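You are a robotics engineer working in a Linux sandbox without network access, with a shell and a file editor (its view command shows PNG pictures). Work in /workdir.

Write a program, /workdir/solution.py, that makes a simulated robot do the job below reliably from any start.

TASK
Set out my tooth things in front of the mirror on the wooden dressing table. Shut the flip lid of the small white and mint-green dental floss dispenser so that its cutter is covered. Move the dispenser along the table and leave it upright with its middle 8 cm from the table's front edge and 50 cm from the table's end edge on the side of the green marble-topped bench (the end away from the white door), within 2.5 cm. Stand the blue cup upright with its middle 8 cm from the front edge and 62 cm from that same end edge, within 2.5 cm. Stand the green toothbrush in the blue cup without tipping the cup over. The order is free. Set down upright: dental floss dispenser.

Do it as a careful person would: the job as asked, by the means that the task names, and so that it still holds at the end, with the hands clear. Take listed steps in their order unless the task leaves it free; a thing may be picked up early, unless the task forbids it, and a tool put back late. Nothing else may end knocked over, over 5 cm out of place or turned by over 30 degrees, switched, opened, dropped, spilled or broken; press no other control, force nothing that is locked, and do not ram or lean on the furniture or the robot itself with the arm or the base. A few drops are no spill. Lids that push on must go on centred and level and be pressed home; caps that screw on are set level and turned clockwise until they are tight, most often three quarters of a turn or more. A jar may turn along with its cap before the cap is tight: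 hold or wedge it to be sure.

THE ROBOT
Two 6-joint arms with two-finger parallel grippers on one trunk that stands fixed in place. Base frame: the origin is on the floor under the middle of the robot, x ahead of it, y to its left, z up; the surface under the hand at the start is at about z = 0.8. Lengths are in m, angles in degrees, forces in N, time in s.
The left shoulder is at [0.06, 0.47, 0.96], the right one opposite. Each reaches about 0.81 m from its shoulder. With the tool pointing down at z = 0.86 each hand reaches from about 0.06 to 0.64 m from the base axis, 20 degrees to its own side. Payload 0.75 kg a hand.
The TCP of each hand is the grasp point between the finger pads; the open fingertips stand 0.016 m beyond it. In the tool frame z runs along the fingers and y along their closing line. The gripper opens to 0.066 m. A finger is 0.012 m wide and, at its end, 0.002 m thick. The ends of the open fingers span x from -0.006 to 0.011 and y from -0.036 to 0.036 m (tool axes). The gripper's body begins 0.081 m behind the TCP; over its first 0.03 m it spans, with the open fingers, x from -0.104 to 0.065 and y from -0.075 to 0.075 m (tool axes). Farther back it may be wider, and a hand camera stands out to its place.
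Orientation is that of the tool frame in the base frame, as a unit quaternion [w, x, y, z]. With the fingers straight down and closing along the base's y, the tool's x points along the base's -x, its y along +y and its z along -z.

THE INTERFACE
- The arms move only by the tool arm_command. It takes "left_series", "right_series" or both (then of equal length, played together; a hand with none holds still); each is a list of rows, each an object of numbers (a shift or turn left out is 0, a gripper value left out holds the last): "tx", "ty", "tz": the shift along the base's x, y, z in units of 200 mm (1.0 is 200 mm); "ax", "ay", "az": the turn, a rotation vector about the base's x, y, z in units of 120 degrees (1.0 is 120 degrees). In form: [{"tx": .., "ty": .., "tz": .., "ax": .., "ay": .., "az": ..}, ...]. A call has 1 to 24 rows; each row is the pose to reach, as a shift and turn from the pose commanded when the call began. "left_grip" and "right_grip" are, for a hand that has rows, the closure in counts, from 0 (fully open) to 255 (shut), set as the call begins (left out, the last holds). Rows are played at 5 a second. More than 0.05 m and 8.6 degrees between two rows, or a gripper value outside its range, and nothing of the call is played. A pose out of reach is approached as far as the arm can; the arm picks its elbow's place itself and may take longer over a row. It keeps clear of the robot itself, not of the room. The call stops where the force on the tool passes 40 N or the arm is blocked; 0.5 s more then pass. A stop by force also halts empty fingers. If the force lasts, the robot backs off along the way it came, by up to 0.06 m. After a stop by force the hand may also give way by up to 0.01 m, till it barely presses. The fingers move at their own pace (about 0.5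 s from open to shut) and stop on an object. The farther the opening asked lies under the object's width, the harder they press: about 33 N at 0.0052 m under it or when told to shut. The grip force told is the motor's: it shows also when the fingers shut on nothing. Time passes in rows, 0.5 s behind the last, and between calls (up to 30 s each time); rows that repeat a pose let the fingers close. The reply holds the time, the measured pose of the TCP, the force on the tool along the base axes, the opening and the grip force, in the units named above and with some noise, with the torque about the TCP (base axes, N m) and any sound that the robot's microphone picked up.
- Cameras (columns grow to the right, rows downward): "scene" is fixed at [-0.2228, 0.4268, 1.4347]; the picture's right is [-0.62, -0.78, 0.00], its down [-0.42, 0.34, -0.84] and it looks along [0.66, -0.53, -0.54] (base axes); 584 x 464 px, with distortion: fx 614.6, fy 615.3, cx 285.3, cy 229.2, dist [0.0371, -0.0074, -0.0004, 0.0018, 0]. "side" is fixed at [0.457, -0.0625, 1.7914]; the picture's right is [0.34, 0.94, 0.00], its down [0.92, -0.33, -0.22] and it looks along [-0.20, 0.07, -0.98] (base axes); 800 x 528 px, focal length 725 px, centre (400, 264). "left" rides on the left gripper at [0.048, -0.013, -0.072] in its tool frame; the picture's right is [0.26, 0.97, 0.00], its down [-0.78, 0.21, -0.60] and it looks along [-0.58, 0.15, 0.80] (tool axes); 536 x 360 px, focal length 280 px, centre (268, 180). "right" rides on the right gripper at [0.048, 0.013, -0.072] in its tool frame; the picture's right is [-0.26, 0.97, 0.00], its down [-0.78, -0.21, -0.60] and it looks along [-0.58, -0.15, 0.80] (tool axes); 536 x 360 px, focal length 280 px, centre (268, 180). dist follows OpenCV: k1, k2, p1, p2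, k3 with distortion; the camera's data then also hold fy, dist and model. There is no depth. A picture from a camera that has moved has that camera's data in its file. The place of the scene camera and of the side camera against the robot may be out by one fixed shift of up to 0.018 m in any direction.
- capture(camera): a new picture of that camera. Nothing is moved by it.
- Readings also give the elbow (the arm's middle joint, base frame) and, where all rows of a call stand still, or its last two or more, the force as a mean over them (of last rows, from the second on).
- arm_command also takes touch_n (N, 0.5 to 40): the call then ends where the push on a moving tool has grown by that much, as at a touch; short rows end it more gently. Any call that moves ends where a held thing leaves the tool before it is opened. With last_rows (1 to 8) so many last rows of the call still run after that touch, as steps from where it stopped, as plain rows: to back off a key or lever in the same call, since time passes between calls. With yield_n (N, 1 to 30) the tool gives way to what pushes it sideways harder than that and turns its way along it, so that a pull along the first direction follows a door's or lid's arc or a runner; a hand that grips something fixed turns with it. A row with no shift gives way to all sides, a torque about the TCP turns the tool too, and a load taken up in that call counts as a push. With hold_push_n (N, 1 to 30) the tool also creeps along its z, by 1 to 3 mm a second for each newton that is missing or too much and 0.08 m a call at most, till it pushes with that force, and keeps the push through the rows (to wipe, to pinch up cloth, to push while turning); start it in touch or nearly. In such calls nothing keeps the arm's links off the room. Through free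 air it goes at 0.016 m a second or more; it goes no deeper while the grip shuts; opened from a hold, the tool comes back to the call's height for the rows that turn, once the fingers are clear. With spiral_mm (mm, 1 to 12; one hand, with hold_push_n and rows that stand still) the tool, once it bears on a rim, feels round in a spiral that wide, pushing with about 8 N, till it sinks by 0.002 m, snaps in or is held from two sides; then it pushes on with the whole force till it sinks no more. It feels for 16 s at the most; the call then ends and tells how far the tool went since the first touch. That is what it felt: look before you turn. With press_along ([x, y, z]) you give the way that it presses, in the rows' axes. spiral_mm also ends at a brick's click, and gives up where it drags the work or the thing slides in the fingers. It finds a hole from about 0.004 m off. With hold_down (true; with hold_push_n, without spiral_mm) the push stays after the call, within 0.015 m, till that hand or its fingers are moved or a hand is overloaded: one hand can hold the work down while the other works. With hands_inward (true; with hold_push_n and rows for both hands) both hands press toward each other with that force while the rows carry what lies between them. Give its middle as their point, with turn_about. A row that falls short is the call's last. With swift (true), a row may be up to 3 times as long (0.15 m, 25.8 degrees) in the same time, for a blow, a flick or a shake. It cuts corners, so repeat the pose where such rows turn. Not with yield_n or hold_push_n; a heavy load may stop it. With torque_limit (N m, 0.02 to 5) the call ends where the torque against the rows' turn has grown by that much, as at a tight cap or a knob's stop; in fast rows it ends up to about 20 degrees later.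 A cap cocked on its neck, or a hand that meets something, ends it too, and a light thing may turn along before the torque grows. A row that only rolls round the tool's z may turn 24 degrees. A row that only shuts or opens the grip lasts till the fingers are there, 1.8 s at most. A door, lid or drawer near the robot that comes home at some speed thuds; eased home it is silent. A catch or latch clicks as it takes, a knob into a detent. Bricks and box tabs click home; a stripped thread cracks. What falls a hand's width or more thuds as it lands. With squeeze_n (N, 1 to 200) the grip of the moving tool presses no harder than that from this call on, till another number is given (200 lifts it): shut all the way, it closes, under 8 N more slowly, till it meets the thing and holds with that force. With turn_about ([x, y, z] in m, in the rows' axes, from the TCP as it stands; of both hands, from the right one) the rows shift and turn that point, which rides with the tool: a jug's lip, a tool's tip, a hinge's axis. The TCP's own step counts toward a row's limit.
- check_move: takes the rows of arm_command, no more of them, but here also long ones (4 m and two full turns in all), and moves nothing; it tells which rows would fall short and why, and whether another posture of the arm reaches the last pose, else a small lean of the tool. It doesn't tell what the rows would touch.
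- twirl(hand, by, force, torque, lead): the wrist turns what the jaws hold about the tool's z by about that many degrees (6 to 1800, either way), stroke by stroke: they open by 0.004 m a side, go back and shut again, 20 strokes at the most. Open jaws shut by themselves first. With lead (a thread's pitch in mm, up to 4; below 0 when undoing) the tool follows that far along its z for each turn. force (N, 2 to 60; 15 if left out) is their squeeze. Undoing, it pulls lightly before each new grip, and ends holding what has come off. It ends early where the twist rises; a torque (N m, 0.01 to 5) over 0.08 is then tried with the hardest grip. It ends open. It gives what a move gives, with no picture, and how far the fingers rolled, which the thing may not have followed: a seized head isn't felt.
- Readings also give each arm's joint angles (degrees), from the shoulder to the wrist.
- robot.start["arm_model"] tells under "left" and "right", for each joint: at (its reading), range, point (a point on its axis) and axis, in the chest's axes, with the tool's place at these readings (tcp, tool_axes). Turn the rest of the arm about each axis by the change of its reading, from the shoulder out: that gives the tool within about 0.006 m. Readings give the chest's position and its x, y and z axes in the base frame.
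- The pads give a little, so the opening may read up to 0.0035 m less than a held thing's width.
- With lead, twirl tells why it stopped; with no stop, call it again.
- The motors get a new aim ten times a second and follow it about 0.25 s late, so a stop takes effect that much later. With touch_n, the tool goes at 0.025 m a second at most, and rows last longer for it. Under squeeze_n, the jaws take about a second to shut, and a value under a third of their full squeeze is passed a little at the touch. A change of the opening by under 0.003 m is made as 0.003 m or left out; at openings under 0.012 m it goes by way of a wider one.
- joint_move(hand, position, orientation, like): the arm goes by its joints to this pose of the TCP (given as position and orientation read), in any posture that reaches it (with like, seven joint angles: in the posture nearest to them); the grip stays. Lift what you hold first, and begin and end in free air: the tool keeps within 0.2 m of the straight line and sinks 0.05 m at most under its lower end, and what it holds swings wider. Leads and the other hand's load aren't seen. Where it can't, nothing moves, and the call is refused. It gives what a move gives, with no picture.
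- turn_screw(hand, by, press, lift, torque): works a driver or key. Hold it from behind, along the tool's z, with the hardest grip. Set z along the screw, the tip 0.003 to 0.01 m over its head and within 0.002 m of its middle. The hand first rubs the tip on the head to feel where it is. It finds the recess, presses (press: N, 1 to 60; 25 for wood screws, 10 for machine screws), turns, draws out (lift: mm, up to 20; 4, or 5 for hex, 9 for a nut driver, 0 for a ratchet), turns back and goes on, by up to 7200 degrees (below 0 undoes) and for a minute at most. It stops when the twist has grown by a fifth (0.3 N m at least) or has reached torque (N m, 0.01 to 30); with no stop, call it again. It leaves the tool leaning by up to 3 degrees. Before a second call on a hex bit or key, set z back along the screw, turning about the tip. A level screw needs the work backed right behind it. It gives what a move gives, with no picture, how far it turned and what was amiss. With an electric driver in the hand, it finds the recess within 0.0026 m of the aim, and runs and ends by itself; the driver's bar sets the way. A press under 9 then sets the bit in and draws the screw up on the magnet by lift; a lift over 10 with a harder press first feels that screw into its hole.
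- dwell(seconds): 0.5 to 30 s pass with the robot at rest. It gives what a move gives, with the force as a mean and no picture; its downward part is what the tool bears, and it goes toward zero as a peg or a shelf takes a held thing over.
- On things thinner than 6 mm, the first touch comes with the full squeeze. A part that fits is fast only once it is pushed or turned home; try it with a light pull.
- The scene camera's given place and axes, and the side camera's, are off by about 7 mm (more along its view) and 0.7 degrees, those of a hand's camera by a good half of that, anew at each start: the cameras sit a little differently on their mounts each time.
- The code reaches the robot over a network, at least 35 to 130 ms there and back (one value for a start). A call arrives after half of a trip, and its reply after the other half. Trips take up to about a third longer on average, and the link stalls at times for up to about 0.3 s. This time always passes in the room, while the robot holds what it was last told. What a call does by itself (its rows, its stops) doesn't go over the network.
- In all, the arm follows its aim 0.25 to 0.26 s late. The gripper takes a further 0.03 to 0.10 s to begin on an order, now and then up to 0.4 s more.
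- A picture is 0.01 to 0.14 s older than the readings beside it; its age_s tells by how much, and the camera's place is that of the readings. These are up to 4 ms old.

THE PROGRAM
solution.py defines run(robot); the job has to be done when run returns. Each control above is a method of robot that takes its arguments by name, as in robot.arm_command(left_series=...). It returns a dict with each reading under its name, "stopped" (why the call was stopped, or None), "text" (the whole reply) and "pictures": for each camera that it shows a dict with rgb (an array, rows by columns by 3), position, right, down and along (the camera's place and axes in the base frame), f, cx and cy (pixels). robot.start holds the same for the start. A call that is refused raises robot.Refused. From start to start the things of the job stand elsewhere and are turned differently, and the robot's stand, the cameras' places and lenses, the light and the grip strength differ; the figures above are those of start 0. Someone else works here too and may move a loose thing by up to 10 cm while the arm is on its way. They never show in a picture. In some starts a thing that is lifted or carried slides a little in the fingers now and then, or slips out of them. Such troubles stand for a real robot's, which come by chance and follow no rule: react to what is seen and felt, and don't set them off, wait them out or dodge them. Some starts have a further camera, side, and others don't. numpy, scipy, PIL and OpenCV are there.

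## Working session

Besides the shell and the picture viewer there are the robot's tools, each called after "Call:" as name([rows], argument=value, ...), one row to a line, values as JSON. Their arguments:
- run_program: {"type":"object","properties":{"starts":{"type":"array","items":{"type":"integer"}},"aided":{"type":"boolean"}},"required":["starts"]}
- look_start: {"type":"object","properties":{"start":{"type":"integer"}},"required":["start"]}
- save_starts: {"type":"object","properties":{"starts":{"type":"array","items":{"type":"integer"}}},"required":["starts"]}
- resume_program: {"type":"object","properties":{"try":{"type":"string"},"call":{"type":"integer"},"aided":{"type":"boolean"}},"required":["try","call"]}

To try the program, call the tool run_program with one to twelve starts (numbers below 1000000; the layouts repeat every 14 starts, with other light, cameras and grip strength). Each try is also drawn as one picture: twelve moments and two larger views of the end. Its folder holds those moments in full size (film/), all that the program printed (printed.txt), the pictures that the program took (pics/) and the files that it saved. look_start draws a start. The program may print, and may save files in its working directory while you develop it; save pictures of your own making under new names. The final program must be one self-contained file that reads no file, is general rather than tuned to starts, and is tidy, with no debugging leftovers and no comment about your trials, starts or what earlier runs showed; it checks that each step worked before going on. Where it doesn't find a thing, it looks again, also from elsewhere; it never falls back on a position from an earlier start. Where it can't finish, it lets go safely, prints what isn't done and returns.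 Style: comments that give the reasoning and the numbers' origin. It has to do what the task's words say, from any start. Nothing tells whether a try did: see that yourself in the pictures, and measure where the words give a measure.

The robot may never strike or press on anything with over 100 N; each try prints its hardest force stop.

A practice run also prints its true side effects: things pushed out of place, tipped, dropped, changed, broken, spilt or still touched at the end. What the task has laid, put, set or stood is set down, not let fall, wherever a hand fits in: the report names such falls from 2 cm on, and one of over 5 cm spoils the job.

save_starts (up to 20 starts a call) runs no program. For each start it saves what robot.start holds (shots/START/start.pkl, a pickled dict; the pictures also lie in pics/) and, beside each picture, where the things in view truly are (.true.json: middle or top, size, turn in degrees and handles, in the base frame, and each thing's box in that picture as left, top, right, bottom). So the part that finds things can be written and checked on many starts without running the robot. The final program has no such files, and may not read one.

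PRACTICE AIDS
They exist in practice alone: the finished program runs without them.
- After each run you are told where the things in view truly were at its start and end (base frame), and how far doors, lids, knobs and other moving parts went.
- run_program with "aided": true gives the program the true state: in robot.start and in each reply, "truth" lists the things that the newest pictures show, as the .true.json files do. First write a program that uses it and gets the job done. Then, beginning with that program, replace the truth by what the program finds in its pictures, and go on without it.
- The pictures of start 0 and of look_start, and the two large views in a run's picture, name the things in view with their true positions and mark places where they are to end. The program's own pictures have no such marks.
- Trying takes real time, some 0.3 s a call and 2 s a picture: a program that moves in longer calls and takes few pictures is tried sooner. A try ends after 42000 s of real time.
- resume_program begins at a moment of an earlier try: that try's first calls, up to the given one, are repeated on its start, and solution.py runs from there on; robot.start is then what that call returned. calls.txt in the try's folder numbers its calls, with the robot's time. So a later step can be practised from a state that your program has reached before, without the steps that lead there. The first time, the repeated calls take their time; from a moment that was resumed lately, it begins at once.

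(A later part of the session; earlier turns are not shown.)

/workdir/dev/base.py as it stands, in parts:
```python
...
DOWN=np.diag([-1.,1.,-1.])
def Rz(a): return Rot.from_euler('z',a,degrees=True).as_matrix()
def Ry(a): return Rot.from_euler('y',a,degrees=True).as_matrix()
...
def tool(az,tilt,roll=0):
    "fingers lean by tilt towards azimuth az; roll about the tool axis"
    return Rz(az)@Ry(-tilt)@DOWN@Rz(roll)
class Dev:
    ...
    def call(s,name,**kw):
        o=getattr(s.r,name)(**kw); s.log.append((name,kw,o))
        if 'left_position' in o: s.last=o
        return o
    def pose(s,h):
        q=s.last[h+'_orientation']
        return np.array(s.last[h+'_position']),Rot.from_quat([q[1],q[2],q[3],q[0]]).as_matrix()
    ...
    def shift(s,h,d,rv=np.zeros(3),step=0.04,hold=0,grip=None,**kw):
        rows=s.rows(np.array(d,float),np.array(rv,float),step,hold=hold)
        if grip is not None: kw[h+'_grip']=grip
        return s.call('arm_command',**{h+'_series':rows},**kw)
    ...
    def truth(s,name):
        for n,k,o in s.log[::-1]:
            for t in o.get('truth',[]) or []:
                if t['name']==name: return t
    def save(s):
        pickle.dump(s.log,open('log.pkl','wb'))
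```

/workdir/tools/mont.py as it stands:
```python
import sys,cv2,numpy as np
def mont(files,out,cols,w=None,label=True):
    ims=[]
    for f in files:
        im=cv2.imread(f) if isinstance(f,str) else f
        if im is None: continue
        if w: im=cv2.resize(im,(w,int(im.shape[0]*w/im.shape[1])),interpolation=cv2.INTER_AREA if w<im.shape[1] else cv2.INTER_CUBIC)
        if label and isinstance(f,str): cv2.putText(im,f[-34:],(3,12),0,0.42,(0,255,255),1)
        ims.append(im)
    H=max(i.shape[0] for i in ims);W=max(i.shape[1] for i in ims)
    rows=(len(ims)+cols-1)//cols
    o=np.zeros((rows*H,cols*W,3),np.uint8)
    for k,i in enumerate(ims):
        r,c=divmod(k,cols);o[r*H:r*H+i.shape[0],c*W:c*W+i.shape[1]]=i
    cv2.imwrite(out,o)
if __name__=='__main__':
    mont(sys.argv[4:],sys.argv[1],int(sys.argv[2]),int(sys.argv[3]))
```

View /workdir/view/a.png

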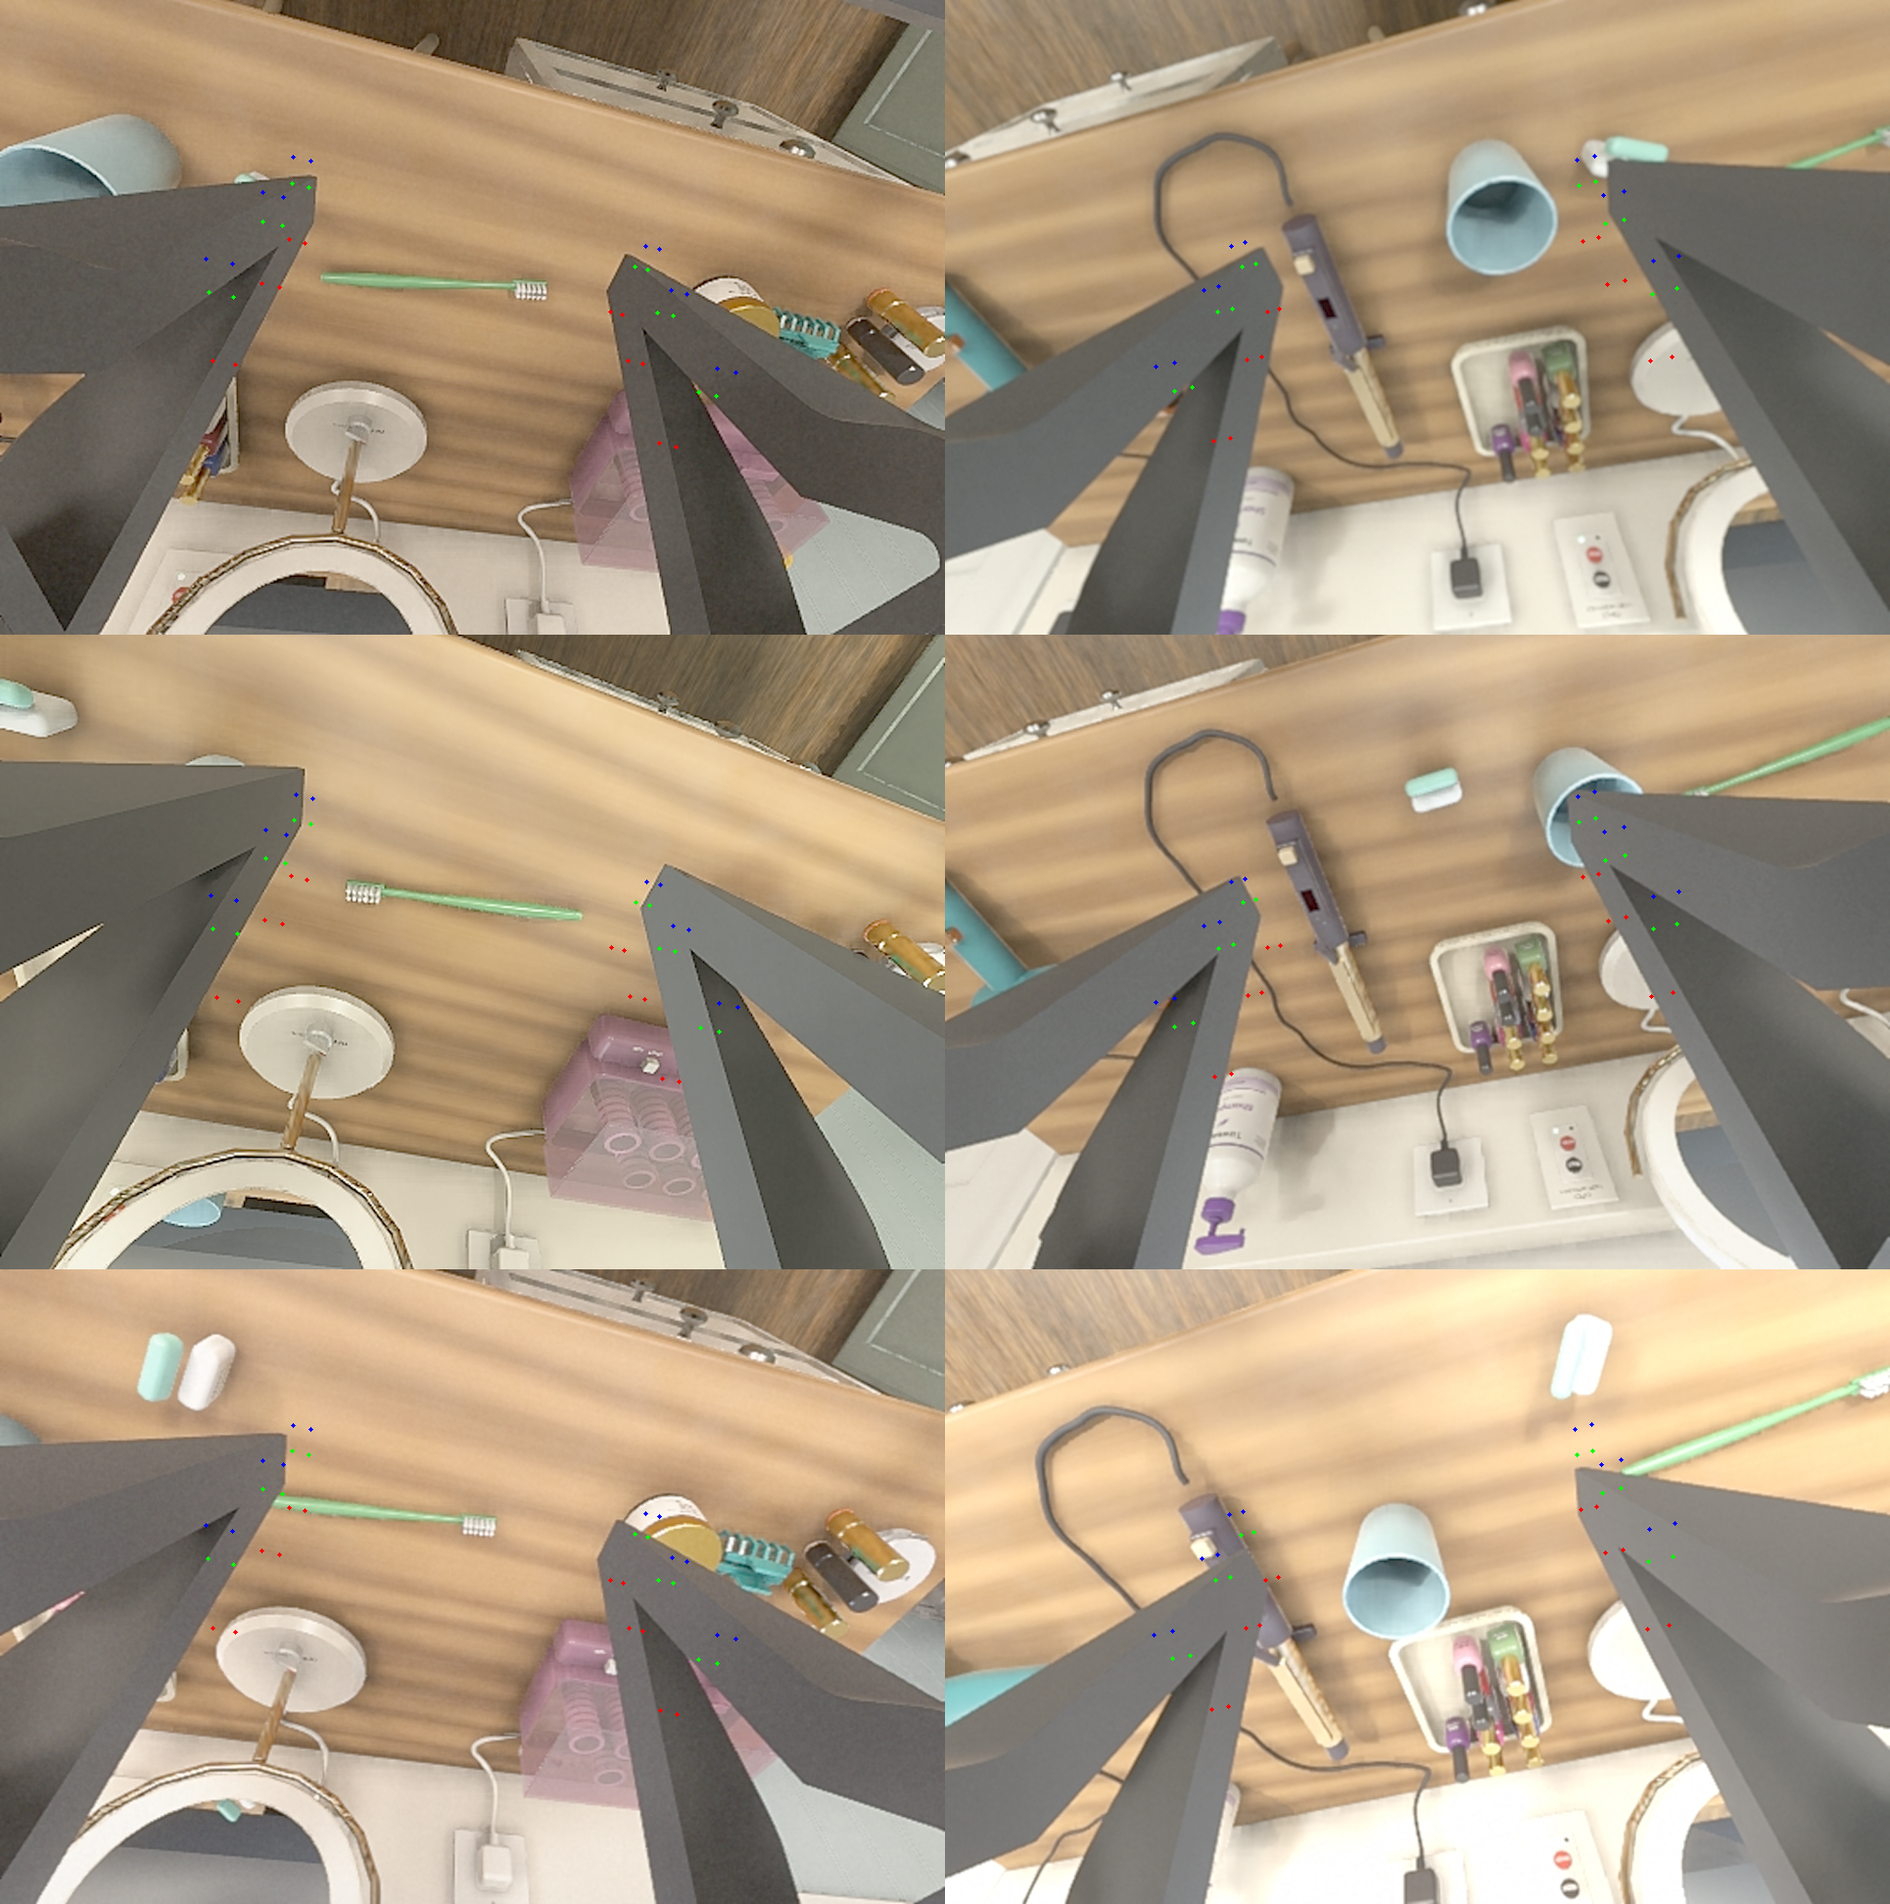

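```bash
cd /workdir; cat > tools/fingfit.py <<'E'
import pickle,numpy as np,cv2,sys
from scipy.spatial.transform import Rotation as Rot
from scipy.optimize import least_squares
from scipy.ndimage import map_coordinates
np.set_printoptions(precision=4,suppress=True,linewidth=200)
data=[]
for s in range(60):
  st=pickle.load(open(f'shots/{s}/start.pkl','rb'))
  for h in ['left','right']:
    p=st['pictures'][h];q=st[h+'_orientation'];R=Rot.from_quat([*q[1:],q[0]]).as_matrix();t=np.array(st[h+'_position'])
    C=np.array([p['right'],p['down'],p['along']])@R; c=R.T@(p['position']-t)
    data.append(dict(s=s,h=h,C=C,c=c,v=p['rgb'].max(2).astype(np.float32),rgb=p['rgb'],gap=st[h+'_finger_gap']))
for h in['left','right']:
    print(h,np.mean([d['c'] for d in data if d['h']==h],0),np.std([d['c'] for d in data if d['h']==h],0),np.mean([d['C'] for d in data if d['h']==h],0),np.std([d['C'] for d in data if d['h']==h],0).max())
def pr(d,P,x):
    v=(P-d['c']-x[:3])@(d['C']@Rot.from_rotvec(x[3:6]).as_matrix()).T
    return v[...,:2]/v[...,2:]*280.3+[267.5,179.5]
# bootstrap from hand-read corners of one picture
k=1930/1918/1.8
obs={-1:np.array([(0,211),(320,179),(319,222),(105,640)])*k,1:np.array([(958,440),(636,258),(616,296),(686,640)])*k}
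def poly(m,sg,L=(0.04,0.04)):
    A,B=m[:3],m[3:6];dA=np.array([m[6],m[7],-1]);dB=np.array([m[8],m[9],-1])
    return np.array([A+L[0]*dA,A,B,B+L[1]*dB])*[1,sg,1]
def ld(u,a,b):
    t=(b-a)/np.linalg.norm(b-a);return (u-a)@np.array([-t[1],t[0]])
def r0(m):
    r=[]
    for sg in(-1,1):
        u=pr(data[0],poly(m,sg),np.zeros(6));o=obs[sg]
        r+=[*(u[1]-o[1]),*(u[2]-o[2]),ld(o[0],u[0],u[1]),ld(o[3],u[2],u[3])]
    return r
m=least_squares(r0,[.006,.035,.016,-.006,.033,.016,.1,.5,-.1,0]).x;print(m,np.array(r0(m)))
def samples(m):
    P=[];T=[]
    for sg in(-1,1):
        q=poly(m,sg,(0.035,0.035))
        for i,n in((0,24),(1,8),(2,24)):
            t=np.linspace(.1,.9,n)[:,None];P.append(q[i]*(1-t)+q[i+1]*t);T.append(np.tile((q[i+1]-q[i])*-sg,(n,1)))
    return np.vstack(P),np.vstack(T)
def geo(d,m,x):
    P,T=samples(m);u=pr(d,P,x);t=pr(d,P+T*.01,x)-u;t/=np.linalg.norm(t,axis=1)[:,None]
    return u,np.c_[t[:,1],-t[:,0]]
def edges(d,m,x,w):
    u,n=geo(d,m,x);o=np.arange(-w,w+.1,.5)
    pts=u[:,None]+n[:,None]*o[None,:,None]
    g=map_coordinates(cv2.GaussianBlur(d['v'],(0,0),.8),[pts[...,1],pts[...,0]],order=1,mode='nearest')
    g=np.gradient(g,axis=1);j=g.argmax(1);ok=g.max(1)>5
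    w_=np.exp(-((np.arange(len(o))[None]-j[:,None])/4.)**2)*np.clip(g,0,None)**2
    off=(w_*o).sum(1)/(w_.sum(1)+1e-9)
    return u+n*off[:,None],n,ok
X=np.zeros((len(data),6))
sig=np.array([.004]*3+[.007]*3)
for it in range(4):
    E=[]
    for i,d in enumerate(data):
        for w in ((30,15,6,3) if it==0 else (3,)):
            e,n,ok=edges(d,m,X[i],w)
            f=lambda x:np.r_[((geo(d,m,x)[0]-e)*n).sum(1)[ok],x/sig*.5]
            X[i]=least_squares(f,X[i],loss='soft_l1',f_scale=.5,x_scale=sig).x
        E.append((e,n,ok))
    def F(z):
        m=z[:10];Xs=z[10:].reshape(-1,6)
        return np.concatenate([np.r_[((geo(d,m,x)[0]-e)*n).sum(1)*ok,x/sig*.5] for d,x,(e,n,ok) in zip(data,Xs,E)])
    from scipy.sparse import lil_matrix
    S=lil_matrix((len(data)*118,10+6*len(data)));S[:,:10]=1
    for i in range(len(data)):S[i*118:(i+1)*118,10+6*i:16+6*i]=1
    z=least_squares(F,np.r_[m,X.ravel()],jac_sparsity=S,loss='soft_l1',f_scale=.5,x_scale='jac',max_nfev=25).x
    m=z[:10];X=z[10:].reshape(-1,6);r=F(z).reshape(len(data),-1)[:,:112]
    print(m,'rms',np.median(np.abs(r)),np.sort(np.sqrt((r**2).mean(1)))[-5:],'mean',X.mean(0),'std',X.std(0))
print(np.round(r.mean(0),2))
print(np.abs(X).max(0)); print(np.sort(np.linalg.norm(X[:,:3],axis=1))[::10])
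E
time python3 tools/fingfit.py
```

```text
left [ 0.0483 -0.0128 -0.0719] [0.0004 0.0004 0.0002] [[ 0.2562  0.9666 -0.    ]
 [-0.7756  0.2055 -0.5969]
 [-0.5769  0.1529  0.8024]] 0.0011152888354016158
right [ 0.0483  0.0128 -0.0729] [0.0003 0.0003 0.0003] [[-0.256   0.9667  0.0003]
 [-0.7758 -0.2053 -0.5966]
 [-0.5767 -0.1529  0.8025]] 0.0011720222450437127
[ 0.0058  0.033   0.0213 -0.0032  0.0323  0.0204  0.2027  0.4491 -0.3046  0.0766] [-0.0522  0.2109 -0.271   1.1598 -0.     -0.      0.0577 -0.2332  0.2979 -1.2748  0.      0.    ]
[ 0.0092  0.0324  0.0141 -0.0004  0.032   0.0133  0.214   0.3977 -0.3388  0.0881] rms 0.08767016392766455 [0.7762 0.8178 0.8431 0.8457 1.1367] mean [-0.0005  0.0005  0.0002 -0.      0.0005 -0.0021] std [0.0032 0.0036 0.0042 0.0112 0.0065 0.0282]
[ 0.0101  0.0318  0.0124  0.0006  0.0314  0.0115  0.2134  0.3994 -0.3426  0.0897] rms 0.06885617661544667 [0.6291 0.6793 0.6872 0.8334 0.9414] mean [-0.0004  0.0005  0.0002  0.0002  0.0005 -0.002 ] std [0.0032 0.0036 0.0042 0.0108 0.0067 0.0283]
[ 0.0104  0.0316  0.0118  0.001   0.0312  0.0109  0.2131  0.4001 -0.3423  0.0894] rms 0.06855400989061203 [0.6618 0.6871 0.7188 0.8535 0.9008] mean [-0.0004  0.0005  0.0002  0.0003  0.0005 -0.002 ] std [0.0031 0.0035 0.0041 0.0105 0.0067 0.0283]
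[ 0.0106  0.0314  0.0114  0.0012  0.031   0.0105  0.2134  0.3996 -0.3425  0.0895] rms 0.06804839066526855 [0.6588 0.6789 0.7474 0.8998 0.9165] mean [-0.0004  0.0005  0.0002  0.0004  0.0005 -0.002 ] std [0.0031 0.0035 0.0041 0.0106 0.0067 0.0284]
[-0.03 -0.01 -0.08  0.02 -0.04  0.01 -0.01  0.04  0.   -0.03  0.01 -0.01 -0.01 -0.06 -0.03  0.01  0.02  0.03 -0.01 -0.04 -0.03 -0.04 -0.08 -0.03  0.01 -0.04 -0.03 -0.06 -0.06 -0.09 -0.07 -0.03 -0.01
  0.   -0.02 -0.06 -0.03 -0.04 -0.03 -0.01 -0.06 -0.05 -0.02  0.02 -0.03  0.01 -0.05  0.01 -0.08 -0.1  -0.01 -0.1  -0.11 -0.08 -0.18 -0.22 -0.08 -0.16 -0.13 -0.11 -0.05 -0.04 -0.09 -0.06 -0.08 -0.01
 -0.03 -0.06 -0.   -0.08 -0.06 -0.03 -0.01 -0.04 -0.04 -0.07 -0.06 -0.01  0.   -0.01 -0.03 -0.08 -0.01  0.02  0.02  0.02  0.04  0.03  0.01 -0.02  0.    0.    0.   -0.03 -0.03 -0.03 -0.03 -0.06 -0.01
 -0.05 -0.05  0.   -0.08 -0.12 -0.09 -0.07 -0.06  0.   -0.09 -0.01 -0.02 -0.05]
[0.0078 0.0247 0.0168 0.0927 0.0476 0.28  ]
[0.0009 0.0022 0.0028 0.0036 0.004  0.0045 0.005  0.0054 0.0059 0.0067 0.0071 0.009 ]
real	0m43.190s
user	0m54.783s
sys	0m0.417s
```

```bash
cd /workdir; cat > tools/colstat.py <<'E'
import json,pickle,numpy as np,cv2,sys
np.set_printoptions(precision=2,suppress=True,linewidth=200)
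out={}
for s in range(60):
    st=pickle.load(open(f'shots/{s}/start.pkl','rb'))
    for c in ['scene','side','left','right']:
        im=st['pictures'][c]['rgb'];hsv=cv2.cvtColor(im.astype(np.float32)/255,cv2.COLOR_RGB2HSV)
        for t in json.load(open(f'shots/{s}/pics/000_{c}.true.json'))['things']:
            if 'box' not in t: continue
            b=np.clip(t['box'],0,None);p=hsv[b[1]:b[3],b[0]:b[2]].reshape(-1,3);n=t['name']
            if len(p)<100: continue
            if n in('dental floss box lid','rinse cup','toothbrush'):
                m=(p[:,0]>70)&(p[:,0]<240)&(p[:,2]>.2)&(p[:,1]>.03)
                if m.sum()>40:
                    q=p[m];q=q[q[:,1]>=np.median(q[:,1])]
                    out.setdefault(n,[]).append([*np.median(q,0),s])
            if n=='toothbrush':
                m=(p[:,0]<60)&(p[:,1]>.15)
                if m.sum()>100: out.setdefault('wood',[]).append([*np.median(p[m],0),s])
            if n=='dental floss box':
                m=(p[:,2]>.3)&~((p[:,0]>100)&(p[:,0]<200)&(p[:,1]>.1))
                q=p[m]
                if len(q)>100:
                    q=q[q[:,1]<=np.percentile(q[:,1],30)];r=cv2.cvtColor(q[None],cv2.COLOR_HSV2RGB)[0];r=np.median(r,0)
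                    out.setdefault('white R/B G/B V',[]).append([r[0]/r[2],r[1]/r[2],r.max(),s])
for n,v in out.items():
    print(n,len(v));print(np.percentile(np.array(v)[:,:3],[0,1,5,50,95,99,100],axis=0).T)
E
python3 tools/colstat.py
```

```text
dental floss box lid 216
[[131.11 135.67 142.62 158.97 175.38 180.   185.11]
 [  0.08   0.12   0.17   0.27   0.33   0.35   0.44]
 [  0.51   0.53   0.58   0.84   0.99   0.99   1.  ]]
white R/B G/B V 220
[[0.95 0.97 0.98 1.01 1.13 1.19 1.25]
 [0.97 0.99 1.   1.01 1.07 1.12 1.15]
 [0.47 0.54 0.67 0.96 1.   1.   1.  ]]
rinse cup 232
[[ 75.    82.76 155.92 191.51 200.   201.72 202.94]
 [  0.09   0.1    0.12   0.32   0.44   0.47   0.48]
 [  0.25   0.26   0.3    0.46   0.66   0.77   0.85]]
toothbrush 227
[[ 90.96  91.5   95.44 108.21 129.96 194.99 214.29]
 [  0.06   0.28   0.35   0.4    0.44   0.46   0.46]
 [  0.31   0.35   0.39   0.56   0.76   0.83   0.89]]
wood 220
[[25.71 26.55 27.78 30.33 36.01 41.25 42.63]
 [ 0.25  0.3   0.4   0.52  0.58  0.6   0.61]
 [ 0.36  0.39  0.46  0.64  0.81  0.86  1.  ]]
```

```bash
cd /workdir; cat > dev/kin.py <<'E'
SHOULDER={'left':np.array([0.06,0.47,0.96]),'right':np.array([0.06,-0.47,0.96])}
def ik(h,p,R):
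    w=p-0.2*R[:,2]-SHOULDER[h]
    L1,L2=0.3058,0.3
    d=np.linalg.norm(w)
    c=(d*d-L1*L1-L2*L2)/(2*L1*L2)
    if c>1: return None
    bend=np.arccos(c)
    upper=np.arctan2(np.hypot(w[0],w[1]),w[2])-np.arctan2(L2*np.sin(bend),L1+L2*np.cos(bend))
    az=np.degrees(np.arctan2(w[1],w[0]))
    F=Rz(az)@Ry(np.degrees(upper+bend))
    a,b,c=Rot.from_matrix(F.T@R).as_euler('ZYZ',degrees=True)
    return np.array([az,np.degrees(upper)-11.3,np.degrees(bend)+11.3,a,b,c])
def ok_q(q): return q is not None and q[2]>32 and q[1]<66 and abs(q[3])<100 and 15<q[4]<120 and abs(q[5])<165
def path(h,p0,R0,p1,R1,step=0.035,astep=7.5):
    z0,z1=R0[:,2],R1[:,2];ax=np.cross(z0,z1);sw=ax/max(np.linalg.norm(ax),1e-9)*np.arccos(np.clip(z0@z1,-1,1))
    M=(Rot.from_rotvec(sw).as_matrix()@R0).T@R1;tw=np.degrees(np.arctan2(M[1,0],M[0,0]))
    best=None
    for t in (tw,tw-np.sign(tw)*360):
        n=max(1,int(np.ceil(max(np.linalg.norm(p1-p0)/step,np.hypot(np.degrees(np.linalg.norm(sw)),t)/astep))))
        P=[(p0+(p1-p0)*k/n,Rot.from_rotvec(sw*k/n).as_matrix()@R0@Rz(t*k/n)) for k in range(n+1)]
        Q=[ik(h,*x) for x in P];Q=np.array([q for q in Q if q is not None])
        if len(Q)<2 or np.abs(np.diff(Q[:,5])).max()<180: return P
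    return None
def go(D,h,p,R,step=0.035,fix=0,tol=0.001,quiet=False,**kw):
    p=np.array(p,float)
    for i in range(1+fix):
        P=path(h,*D.pose(h),p,R,step)
        k=0
        while k<len(P)-1:
            seg=P[k:k+19];a,A=seg[0]
            rows=[]
            for b,B in seg[1:]:
                rows.append(dict(zip(('tx','ty','tz','ax','ay','az'),map(float,np.r_[(b-a)/0.2,Rot.from_matrix(B@A.T).as_rotvec(degrees=True)/120]))))
            o=D.call('arm_command',**{h+'_series':rows},**kw);k+=18
            if o['stopped']: break
        p1,R1=D.pose(h);e=Rot.from_matrix(R1@R.T).as_rotvec(degrees=True)
        if o['stopped'] or (np.linalg.norm(p1-p)<tol and np.linalg.norm(e)<1): break
    if not quiet: print(h,'go',p,'n',i,'err',np.round((p1-p)*1000,1),np.round(e,1),o['stopped'],'t',o['t'],'F',o[h+'_ft_force'],'q',o[h+'_joint angles'])
    return o
def grip(D,h,gap,**kw):
    o=D.call('arm_command',**{h+'_series':[{}],h+'_grip':int(round(255*(1-gap/0.066)))},**kw)
    print(h,'grip',gap,'->',o[h+'_finger_gap'],o[h+'_finger_force'],o['t'],o['stopped']);return o
HANDPTS=np.array([[x,y,z] for x in(-.104,.065) for y in(-.075,.075) for z in(-.081,-.14)]+[[0,.036,.016],[0,-.036,.016]])
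E
cat > dev/e2.py <<'E'
def run(robot):
    D=Dev(robot)
    rng=np.random.default_rng(1)
    try:
        fb=np.array(D.truth('dental floss box')['centre']);cup=np.array(D.truth('rinse cup')['centre']);tb=np.array(D.truth('toothbrush')['centre'])
        park={'left':[0.25,0.42,1.08],'right':[0.25,-0.42,1.08]}
        go(D,'left',park['left'],DOWN)
        for h in ('right','left'):
            n=0
            while n<22:
                az0=60 if h=='right' else -60
                R=tool(az0+rng.uniform(-70,70),rng.uniform(0,45),rng.uniform(-130,130))
                d=R@np.array([-0.25,0,0.97]);tgt=(cup+fb)/2
                p=tgt-d*rng.uniform(0.2,0.32)-R@[0.048,0,-0.072]
                W=p+HANDPTS@R.T
                if not ok_q(ik(h,p,R)) or W[:,2].min()<0.925 or W[:,0].max()>0.56: continue
                P=path(h,*D.pose(h),p,R)
                if P is None or not all(ok_q(ik(h,*x)) and (x[0]+HANDPTS@x[1].T)[:,2].min()>0.92 and (x[0]+HANDPTS@x[1].T)[:,0].max()<0.57 for x in P[1:]): continue
                go(D,h,p,R);print('  ik',ik(h,*D.pose(h)));D.call('capture',camera=h);n+=1
                if n%6==0:
                    for dd in ([0,0,0.02],[0.02,0,0],[0,0.02,0]):
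                        D.shift(h,dd);D.shift(h,-np.array(dd));D.call('capture',camera=h)
            go(D,h,park[h],DOWN)
            if h=='right':
                for g in (0.066,0.05,0.035,0.02,0.01,0):
                    grip(D,h,g);D.call('capture',camera=h)
        D.call('capture',camera='side');D.call('capture',camera='scene')
    finally:
        D.save()
E
cat dev/base.py dev/kin.py dev/e2.py > solution.py
```

```text
(no output)
```

Call:
run_program(starts=[0,2,8], aided=true)

```text
start 0: the program ran to its end; ended at 183 s after 170 calls; force stops 0; side effects: none; picture: runs/005_start0/film.png
truly, at the start (base frame, m): dental floss box lid middle [0.367, 0.019, 0.842], turned to 110.0 degrees (shut 0.0, open 130.0); dental floss box middle [0.382, 0.012, 0.818], turned 66.0 degrees; dressing table top [0.362, -0.06, 0.8], turned -90.0 degrees; rinse cup middle [0.378, -0.079, 0.843], turned -162.0 degrees; toothbrush middle [0.43, 0.141, 0.808], turned 100.0 degrees; curling iron switch middle [0.396, -0.23, 0.841], slid to 0.0 (shut 0.0, open 0.022); mirror face middle [0.623, 0.1, 1.035], turned to 0.0 degrees (shut 0.0, open 40.0); hair wax jar lid middle [0.4, 0.382, 0.843], turned -91.0 degrees; curling iron middle [0.513, -0.23, 0.821], turned 0.0 degrees; hair wax jar middle [0.4, 0.382, 0.823], turned -91.0 degrees; nail polish bottle cap middle [0.574, -0.078, 0.855], turned -85.0 degrees; nail polish bottle cap middle [0.574, -0.042, 0.855], turned -82.0 degrees; lighted mirror dial middle [0.586, 0.1, 0.835], turned to 0.0 degrees (shut 0.0, open 120.0); curling iron clamp middle [0.546, -0.23, 0.844], turned to -0.0 degrees (shut 0.0, open 25.0); nail polish bottle middle [0.574, -0.078, 0.825], turned -85.0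 degrees; nail polish bottle middle [0.574, -0.042, 0.825], turned -82.0 degrees
truly, at the end (base frame, m): dental floss box lid middle [0.367, 0.019, 0.842], turned to 110.0 degrees (shut 0.0, open 130.0); dental floss box middle [0.382, 0.012, 0.818], turned 66.0 degrees; dressing table top [0.362, -0.06, 0.8], turned -90.0 degrees; rinse cup middle [0.378, -0.079, 0.843], turned -162.0 degrees; toothbrush middle [0.43, 0.141, 0.808], turned 100.0 degrees; lipstick cap middle [0.36, 0.52, 0.847], turned -94.0 degrees; hair wax jar lid middle [0.4, 0.382, 0.843], turned -91.0 degrees; lipstick cap middle [0.391, 0.521, 0.847], turned -89.0 degrees; lipstick middle [0.36, 0.52, 0.832], turned -94.0 degrees; hair wax jar middle [0.4, 0.382, 0.823], turned -91.0 degrees; lipstick cap middle [0.42, 0.52, 0.847], turned -84.0 degrees; claw hair clip jaw middle [0.396, 0.462, 0.815], turned to -0.0 degrees (shut 0.0, open 38.0); hair dryer switch middle [0.393, -0.556, 0.843], slid to -0.0 (shut 0.0, open 0.024); lipstick middle [0.391, 0.521, 0.832], turned -89.0 degrees; claw hair clip middle [0.416, 0.461, 0.822], turned -92.0 degrees; lipstick middle [0.42, 0.52, 0.832], turned -84.0 degrees
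truly, parts that move: dental floss box lid turns from 0 (shut) to 130 (open) degrees: 110 at the start, 110 to 110 on the way, 110 at the end; curling iron switch slides from 0 (shut) to 22 (open) mm: 0 at the start, 0 to 0 on the way, 0 at the end; mirror face turns from 0 (shut) to 40 (open) degrees: 0 at the start, 0 to 0 on the way, 0 at the end; lighted mirror dial turns from 0 (shut) to 120 (open) degrees: 0 at the start, 0 to 0 on the way, 0 at the end; curling iron clamp turns from 0 (shut) to 25 (open) degrees: -0 at the start, -0 to -0 on the way, -0 at the end; claw hair clip jaw turns from 0 (shut) to 38 (open) degrees: -0 at the start, -0 to -0 on the way, -0 at the end; center dresser drawer slides from 0 (shut) to 328 (open) mm: 0 at the start, 0 to 0 on the way, 0 at the end; hair dryer switch slides from 0 (shut) to 24 (open) mm: -0 at the start, -0 to -0 on the way, -0 at the end
86  84.0916 -29.332 ]
left go [0.3229 0.0032 0.9988] n 0 err [-0.3 -0.   4. ] [ 0.2 -0.1  0.5] None t 131.9 F [1.6, -2.4, 6.2] q [63.2, 25.3, 0.0, 67.1, -7.2, 72.2, 55.5]
  ik [-63.2098  25.1875  67.0733   7.2427  72.2576 -55.5502]
left go [ 0.2917 -0.0231  1.0418] n 0 err [ 0.3 -1.7  0.9] [ 0.8 -0.5 -0.1] None t 138.7 F [-6.9, 20.7, -8.5] q [70.1, 29.7, 0.0, 52.8, -14.6, 83.9, 120.0]
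  ik [ -70.1852   29.6387   52.7835   14.7211   83.9116 -120.1025]
left go [0.2929 0.0046 1.0024] n 0 err [  0.7  -1.5 -14.2] [2.4 2.1 1. ] None t 143.7 F [7.2, -20.2, 2.8] q [71.9, 25.9, 0.0, 70.7, -23.5, 74.2, -13.7]
  ik [-71.8767  25.7222  70.8777  23.5287  74.0708  13.6144]
left go [0.3503 0.0534 0.9791] n 0 err [-1.4  0.7  3. ] [4.5 0.6 0.7] None t 148.9 F [10.6, -13.0, 0.7] q [49.9, 13.6, 0.0, 92.2, 18.2, 49.1, 85.4]
  ik [-49.9149  13.5063  92.3002 -18.0623  48.9637 -85.5326]
left go [0.3605 0.0167 0.9685] n 0 err [ 0.   3.6 12.2] [-2.   0.6  0.7] None t 150.3 F [-11.2, 12.7, -4.4] q [52.4, 23.3, 0.0, 75.9, 12.0, 60.5, 68.1]
  ik [-52.4223  23.1663  75.99   -11.9761  60.4123 -68.1244]
left go [0.3562 0.0274 1.0126] n 0 err [-0.3 -2.6 -0.2] [ 1.   1.  -0.3] None t 155.5 F [-8.5, 14.0, -5.4] q [56.9, 24.6, 0.0, 66.0, -1.3, 73.2, -70.4]
  ik [-56.8803  24.6177  65.9686   1.367   73.4006  70.3007]
left go [ 0.2895 -0.0137  0.9558] n 0 err [ 1.7 -0.6  4. ] [ 1.  -0.2 -0.6] None t 158.7 F [0.3, 1.7, 2.7] q [75.2, 27.8, 0.0, 75.7, -33.2, 66.2, 49.3]
  ik [-75.2331  27.7151  75.7975  33.1993  66.1014 -49.3679]
left go [0.3083 0.0712 0.9776] n 0 err [-2.3 -4.2 -9.3] [ 1.3  1.1 -0.1] None t 165.0 F [6.8, -12.3, 0.8] q [59.8, 5.4, 0.0, 107.6, -5.2, 34.2, 1.2]
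  ik [-59.792    5.2536 107.7628   5.0307  34.0838  -1.0562]
left go [0.4012 0.0893 0.9635] n 0 err [-1.5  1.2  8.9] [ 0.2 -1.4  1.6] None t 167.4 F [-12.6, 7.8, -2.9] q [33.7, 21.6, 0.0, 87.2, 45.2, 63.6, -1.4]
  ik [-33.7111  21.4974  87.2733 -45.2064  63.6203   1.3749]
left go [0.3469 0.1021 0.9957] n 0 err [ 2.8 -1.4 -8.7] [2.4 2.3 0.4] None t 173.5 F [11.1, -9.5, 0.1] q [46.1, 2.3, 0.0, 110.8, 26.8, 31.8, -156.5]
  ik [-46.0507   2.1998 110.7837 -26.8129  31.9438 156.4244]
left go [0.3816 0.0185 1.0162] n 0 err [1.1 0.9 7.9] [ 2.7  1.3 -1.7] None t 180.0 F [-0.2, 0.5, 3.0] q [49.3, 43.7, 0.0, 30.5, 14.4, 101.6, 43.7]
  ik [-49.3926  43.6052  30.5498 -14.268  101.5526 -43.6565]
left go [0.25 0.42 1.08] n 0 err [ 0.7 -3.8  6.6] [-0.7  0.3 -0.3] None t 183.2 F [8.8, -2.7, 5.0] q [15.0, -30.1, 0.0, 113.1, 0.8, 97.2, 14.7]

start 2: the program ran to its end; ended at 189 s after 169 calls; force stops 0; side effects: none; picture: runs/005_start2/film.png
truly, at the start (base frame, m): dental floss box lid middle [0.352, -0.013, 0.842], turned to 110.0 degrees (shut 0.0, open 130.0); dental floss box middle [0.36, 0.001, 0.818], turned 149.0 degrees; dressing table top [0.362, -0.06, 0.8], turned -90.0 degrees; rinse cup middle [0.408, -0.091, 0.843], turned 111.0 degrees; toothbrush middle [0.443, 0.114, 0.808], turned 92.0 degrees; curling iron switch middle [0.396, -0.23, 0.841], slid to 0.0 (shut 0.0, open 0.022); curling iron middle [0.513, -0.23, 0.821], turned 0.0 degrees; mirror face middle [0.623, 0.1, 1.035], turned to 0.0 degrees (shut 0.0, open 40.0); hair wax jar lid middle [0.4, 0.382, 0.843], turned -91.0 degrees; nail polish bottle cap middle [0.574, -0.078, 0.855], turned -85.0 degrees; nail polish bottle cap middle [0.574, -0.042, 0.855], turned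 -82.0 degrees; curling iron clamp middle [0.546, -0.23, 0.844], turned to -0.0 degrees (shut 0.0, open 25.0); hair wax jar middle [0.4, 0.382, 0.823], turned -91.0 degrees; nail polish bottle middle [0.574, -0.078, 0.825], turned -85.0 degrees; lighted mirror dial middle [0.586, 0.1, 0.835], turned to 0.0 degrees (shut 0.0, open 120.0); nail polish bottle middle [0.574, -0.042, 0.825], turned -82.0 degrees
truly, at the end (base frame, m): dental floss box lid middle [0.352, -0.013, 0.842], turned to 110.0 degrees (shut 0.0, open 130.0); dental floss box middle [0.36, 0.001, 0.818], turned 149.0 degrees; dressing table top [0.362, -0.06, 0.8], turned -90.0 degrees; rinse cup middle [0.408, -0.091, 0.843], turned 111.0 degrees; toothbrush middle [0.443, 0.114, 0.808], turned 92.0 degrees; lipstick cap middle [0.36, 0.52, 0.847], turned -94.0 degrees; hair wax jar lid middle [0.4, 0.382, 0.843], turned -91.0 degrees; lipstick cap middle [0.391, 0.521, 0.847], turned -89.0 degrees; lipstick middle [0.36, 0.52, 0.832], turned -94.0 degrees; hair dryer switch middle [0.393, -0.556, 0.843], slid to -0.0 (shut 0.0, open 0.024); lipstick cap middle [0.42, 0.52, 0.847], turned -84.0 degrees; hair wax jar middle [0.4, 0.382, 0.823], turned -91.0 degrees; claw hair clip jaw middle [0.396, 0.462, 0.815], turned to -0.0 degrees (shut 0.0, open 38.0); lipstick middle [0.391, 0.521, 0.832], turned -89.0 degrees; claw hair clip middle [0.416, 0.461, 0.822], turned -92.0 degrees; lipstick middle [0.42, 0.52, 0.832], turned -84.0 degrees
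truly, parts that move: dental floss box lid turns from 0 (shut) to 130 (open) degrees: 110 at the start, 110 to 110 on the way, 110 at the end; curling iron switch slides from 0 (shut) to 22 (open) mm: 0 at the start, 0 to 0 on the way, 0 at the end; mirror face turns from 0 (shut) to 40 (open) degrees: 0 at the start, 0 to 0 on the way, 0 at the end; curling iron clamp turns from 0 (shut) to 25 (open) degrees: -0 at the start, -0 to -0 on the way, -0 at the end; lighted mirror dial turns from 0 (shut) to 120 (open) degrees: 0 at the start, 0 to 0 on the way, 0 at the end; claw hair clip jaw turns from 0 (shut) to 38 (open) degrees: -0 at the start, -0 to -0 on the way, -0 at the end; hair dryer switch slides from 0 (shut) to 24 (open) mm: -0 at the start, -0 to -0 on the way, -0 at the end; center dresser drawer slides from 0 (shut) to 328 (open) mm: 0 at the start, 0 to 0 on the way, 0 at the end
.74  ]
left go [ 0.2957 -0.0346  1.0418] n 0 err [-1.9 -1.2 -4.8] [ 0.8 -0.2  0.3] None t 135.1 F [-8.0, 23.9, -8.5] q [70.3, 32.7, 0.0, 48.7, -14.6, 85.0, 120.3]
  ik [ -70.3405   32.7532   48.5468   14.5315   85.1794 -120.319 ]
left go [ 0.2969 -0.0069  1.0024] n 0 err [  0.6  -1.8 -19.4] [2.7 1.9 0.7] None t 145.7 F [7.8, -24.0, 3.7] q [71.9, 28.8, 0.0, 66.9, -23.5, 75.0, -14.4]
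  ik [-71.9226  28.6783  67.0545  23.5648  75.0073  14.3466]
left go [0.3543 0.0419 0.9791] n 0 err [-0.8 -0.8  4.6] [4.7 0.9 0.9] None t 151.0 F [8.0, -11.7, -2.2] q [50.6, 16.0, 0.0, 88.3, 17.3, 50.3, 87.2]
  ik [-50.5631  15.9152  88.394  -17.2775  50.4054 -87.237 ]
left go [0.3645 0.0052 0.9685] n 0 err [-0.3  4.7 14.5] [-2.2  0.1  0.4] None t 152.5 F [-11.3, 15.0, -4.9] q [52.9, 25.2, 0.0, 72.5, 11.5, 61.4, 68.7]
  ik [-52.8871  25.0632  72.5813 -11.5026  61.4567 -68.6491]
left go [0.3602 0.0159 1.0126] n 0 err [ 1.5 -1.3  0.3] [ 0.9  0.9 -0.4] None t 157.9 F [-7.4, 13.1, -3.3] q [57.0, 27.5, 0.0, 61.3, -1.4, 75.1, -70.4]
  ik [-56.9526  27.2896  61.5745   1.3484  75.003   70.3741]
left go [ 0.2935 -0.0252  0.9558] n 0 err [-1.2 -0.4  1.8] [ 1.2 -0.2 -0.2] None t 161.2 F [-0.2, 8.4, 0.5] q [75.5, 30.4, 0.0, 71.7, -32.9, 67.7, 49.0]
  ik [-75.4969  30.4329  71.652   32.9516  67.8853 -49.0207]
left go [0.3123 0.0597 0.9776] n 0 err [ -1.7  -2.4 -15.2] [1.6 1.1 0.3] None t 162.9 F [6.9, -13.9, 0.2] q [60.1, 7.8, 0.0, 105.5, -5.9, 34.1, 2.2]
  ik [-60.1046   7.655  105.675    5.915   34.1058  -2.2923]
left go [0.4052 0.0778 0.9635] n 0 err [-2.5 -3.4 -0.9] [ 0.5 -0.6  0.2] None t 170.5 F [-14.6, 10.1, -1.4] q [35.0, 25.3, 0.0, 83.2, 45.1, 64.5, -0.7]
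  ik [-34.9744  25.1774  83.2846 -45.0255  64.5161   0.5641]
left go [0.3509 0.0906 0.9957] n 0 err [  2.8  -1.5 -11.6] [2.5 2.2 0.5] None t 176.8 F [12.6, -11.5, -0.1] q [47.0, 4.4, 0.0, 108.6, 25.6, 31.4, -154.8]
  ik [-46.959    4.3449 108.6176 -25.6654  31.5442 154.7994]
left go [0.3856 0.007  1.0162] n 0 err [1.  3.6 8.8] [ 2.4  0.5 -4.1] None t 183.3 F [-5.6, 7.0, -0.7] q [49.7, 52.1, 0.0, 14.0, 14.6, 109.2, 43.4]
  ik [-49.7353  52.5146  13.1164 -14.6694 109.6407 -43.5769]
left go [0.3418 0.0308 0.9737] n 0 err [ -1.5  -0.9 -12.6] [1.9 0.6 0.3] None t 185.3 F [11.3, -14.8, -0.6] q [54.8, 16.6, 0.0, 91.8, 10.1, 43.9, 69.0]
  ik [-54.8192  16.5648  91.7164 -10.1263  44.092  -69.0103]
left go [0.25 0.42 1.08] n 0 err [ 0.5 -2.4 12.2] [-2.6  1.1 -0.5] None t 188.4 F [3.6, -1.3, -7.2] q [12.6, -29.9, 0.0, 111.9, 2.8, 98.5, 12.5]

start 8: the program ran to its end; ended at 190 s after 168 calls; force stops 0; side effects: none; picture: runs/005_start8/film.png
truly, at the start (base frame, m): dental floss box lid middle [0.371, -0.071, 0.842], turned to 110.0 degrees (shut 0.0, open 130.0); dental floss box middle [0.384, -0.06, 0.818], turned 131.0 degrees; dressing table top [0.362, -0.16, 0.8], turned -90.0 degrees; rinse cup middle [0.397, -0.18, 0.843], turned 27.0 degrees; toothbrush middle [0.451, 0.071, 0.808], turned 91.0 degrees; curling iron switch middle [0.396, -0.33, 0.841], slid to 0.0 (shut 0.0, open 0.022); hair wax jar lid middle [0.4, 0.282, 0.843], turned -91.0 degrees; hair wax jar middle [0.4, 0.282, 0.823], turned -91.0 degrees; mirror face middle [0.623, 0.0, 1.035], turned to 0.0 degrees (shut 0.0, open 40.0); nail polish bottle cap middle [0.574, -0.178, 0.855], turned -85.0 degrees; nail polish bottle cap middle [0.574, -0.142, 0.855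], turned -82.0 degrees; curling iron middle [0.513, -0.33, 0.821], turned 0.0 degrees; curling iron clamp middle [0.546, -0.33, 0.844], turned to -0.0 degrees (shut 0.0, open 25.0); nail polish bottle middle [0.574, -0.178, 0.825], turned -85.0 degrees; nail polish bottle middle [0.574, -0.142, 0.825], turned -82.0 degrees; nail polish bottle cap middle [0.61, -0.178, 0.855], turned -81.0 degrees
truly, at the end (base frame, m): dental floss box lid middle [0.371, -0.071, 0.842], turned to 110.0 degrees (shut 0.0, open 130.0); dental floss box middle [0.384, -0.06, 0.818], turned 131.0 degrees; dressing table top [0.362, -0.16, 0.8], turned -90.0 degrees; rinse cup middle [0.397, -0.18, 0.843], turned 27.0 degrees; toothbrush middle [0.451, 0.071, 0.808], turned 91.0 degrees; lipstick cap middle [0.36, 0.42, 0.847], turned -94.0 degrees; lipstick cap middle [0.391, 0.421, 0.847], turned -89.0 degrees; lipstick middle [0.36, 0.42, 0.832], turned -94.0 degrees; lipstick cap middle [0.42, 0.42, 0.847], turned -84.0 degrees; curling iron switch middle [0.396, -0.33, 0.841], slid to 0.0 (shut 0.0, open 0.022); lipstick middle [0.391, 0.421, 0.832], turned -89.0 degrees; eye shadow compact lid middle [0.39, 0.482, 0.815], turned to -0.0 degrees (shut 0.0, open 115.0); lipstick middle [0.42, 0.42, 0.832], turned -84.0 degrees; claw hair clip jaw middle [0.396, 0.362, 0.815], turned to -0.0 degrees (shut 0.0, open 38.0); hair wax jar lid middle [0.4, 0.282, 0.843], turned -91.0 degrees; eye shadow compact middle [0.391, 0.482, 0.805], turned -89.0 degrees
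truly, parts that move: dental floss box lid turns from 0 (shut) to 130 (open) degrees: 110 at the start, 110 to 110 on the way, 110 at the end; curling iron switch slides from 0 (shut) to 22 (open) mm: 0 at the start, 0 to 0 on the way, 0 at the end; mirror face turns from 0 (shut) to 40 (open) degrees: 0 at the start, 0 to 0 on the way, 0 at the end; curling iron clamp turns from 0 (shut) to 25 (open) degrees: -0 at the start, -0 to -0 on the way, -0 at the end; eye shadow compact lid turns from 0 (shut) to 115 (open) degrees: -0 at the start, -0 to -0 on the way, -0 at the end; claw hair clip jaw turns from 0 (shut) to 38 (open) degrees: -0 at the start, -0 to -0 on the way, -0 at the end; lighted mirror dial turns from 0 (shut) to 120 (open) degrees: 0 at the start, 0 to 0 on the way, 0 at the end; heated roller set switch slides from 0 (shut) to 16 (open) mm: 0 at the start, 0 to 0 on the way, 0 at the end
.5168  -8.2031  57.7218 -73.6921]
left go [ 0.3968 -0.0298  0.9872] n 0 err [-2.8 -1.4  0.3] [1.3 1.8 0. ] None t 144.4 F [-19.6, 20.8, -7.9] q [51.0, 41.6, 0.0, 43.4, 16.5, 78.1, -55.8]
  ik [-50.9919  41.4565  43.6324 -16.6111  78.0373  55.7462]
left go [ 0.3802 -0.0502  0.9918] n 0 err [  2.6  -2.8 -21. ] [ 1.9  2.5 -0.7] None t 152.6 F [13.1, -17.8, 1.6] q [55.9, 40.2, 0.0, 49.1, 8.1, 68.7, -137.9]
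  ik [-55.8663  40.204   49.0136  -8.0995  68.8344 137.7853]
left go [ 0.4006 -0.0475  0.9621] n 0 err [-4.2  0.5 13.7] [ 4.  -0.6 -4.9] None t 158.6 F [0.7, 0.5, 1.1] q [50.2, 59.0, 0.0, 12.7, 21.3, 95.6, 23.7]
  ik None
left go [ 0.3449 -0.0419  0.9929] n 0 err [ 2.8 -1.3 -9.3] [ 0.1  1.4 -0. ] None t 160.3 F [13.4, -22.1, 3.7] q [60.3, 32.5, 0.0, 59.9, 1.4, 64.9, 4.8]
  ik [-60.2765  32.4706  59.959   -1.457   64.9123  -4.7543]
left go [0.3914 0.026  1.0084] n 0 err [ 1.7 -1.3  1. ] [ 0.1 -0.3  1.1] None t 161.9 F [15.4, -16.3, 1.8] q [43.5, 25.9, 0.0, 69.9, 30.9, 66.0, -6.3]
  ik [-43.4718  25.8108  70.0017 -30.9641  65.9777   6.1823]
left go [ 0.3768 -0.0594  0.9405] n 0 err [-4.5  4.9 15.3] [-0.9  0.5 -1. ] None t 163.8 F [-12.4, 18.8, -4.4] q [55.6, 35.8, 0.0, 61.5, 13.5, 56.9, -27.1]
  ik [-55.5561  35.639   61.5948 -13.5141  56.8026  27.0188]
left go [ 0.3386 -0.0196  0.9978] n 0 err [  1.7  -4.2 -14.8] [ 2.  -0.1 -0.1] None t 165.7 F [12.4, -18.3, 2.7] q [59.2, 25.4, 0.0, 73.2, 4.3, 55.1, 19.5]
  ik [-59.1994  25.2497  73.1573  -4.2176  55.2565 -19.693 ]
left go [0.3926 0.0459 1.0012] n 0 err [ -0.1  -5.4 -13.5] [ 2.   2.5 -0.6] None t 174.8 F [10.9, -12.0, -0.4] q [43.6, 18.2, 0.0, 88.5, 34.7, 45.8, -135.9]
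  ik [-43.5852  18.0621  88.5782 -34.7567  45.8947 135.9344]
left go [ 0.3744 -0.0491  0.9821] n 0 err [ 0.1  3.5 11.5] [ 3.3 -0.  -1. ] None t 179.8 F [-15.6, 24.3, -8.6] q [55.2, 43.1, 0.0, 38.7, 10.5, 81.4, 29.5]
  ik [-55.1859  43.08    38.5591 -10.5321  81.5167 -29.4731]
left go [ 0.3467 -0.0052  0.9733] n 0 err [  0.5  -1.1 -14.1] [ 1.5  2.2 -0.3] None t 182.7 F [11.3, -15.7, -0.6] q [57.1, 20.7, 0.0, 87.6, 7.9, 38.6, -48.4]
  ik [-57.1434  20.5782  87.687   -7.8931  38.6519  48.41  ]
left go [ 0.2796 -0.0682  1.026 ] n 0 err [-0.9  0.2 15.3] [ 2.3 -1.8  0.2] None t 185.8 F [-6.2, 25.6, -9.2] q [74.5, 36.9, 0.0, 42.0, -19.7, 84.6, 63.2]
  ik [-74.5109  36.9452  41.8992  19.6849  84.6988 -63.2452]
left go [0.25 0.42 1.08] n 0 err [ 3.9 -4.   7.4] [-0.2 -0.2  0.5] None t 189.5 F [9.7, -4.2, 5.6] q [15.4, -29.8, 0.0, 112.7, 0.2, 96.9, 15.8]
```

```bash
cd /workdir; ls runs/005_start2/pics/*right.png | wc -l; python3 tools/mont.py view/a.png 4 450 $(ls runs/005_start2/pics/*right.png | tail -6) $(ls runs/005_start2/pics/*right.png | sed -n '3p;6p;12p;14p;22p') $(ls runs/005_start8/pics/*left.png | sed -n '3p;6p;12p;14p;22p'); grep grip runs/005_start2/printed.txt
```

```text
38
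right grip 0.066 -> 0.0659 0.1 91.1 None
right grip 0.05 -> 0.05 0.0 92.4 None
right grip 0.035 -> 0.035 0.0 93.5 None
right grip 0.02 -> 0.0199 0.2 94.5 None
right grip 0.01 -> 0.0101 0.0 95.6 None
right grip 0 -> 0.0 24.6 96.9 None
```

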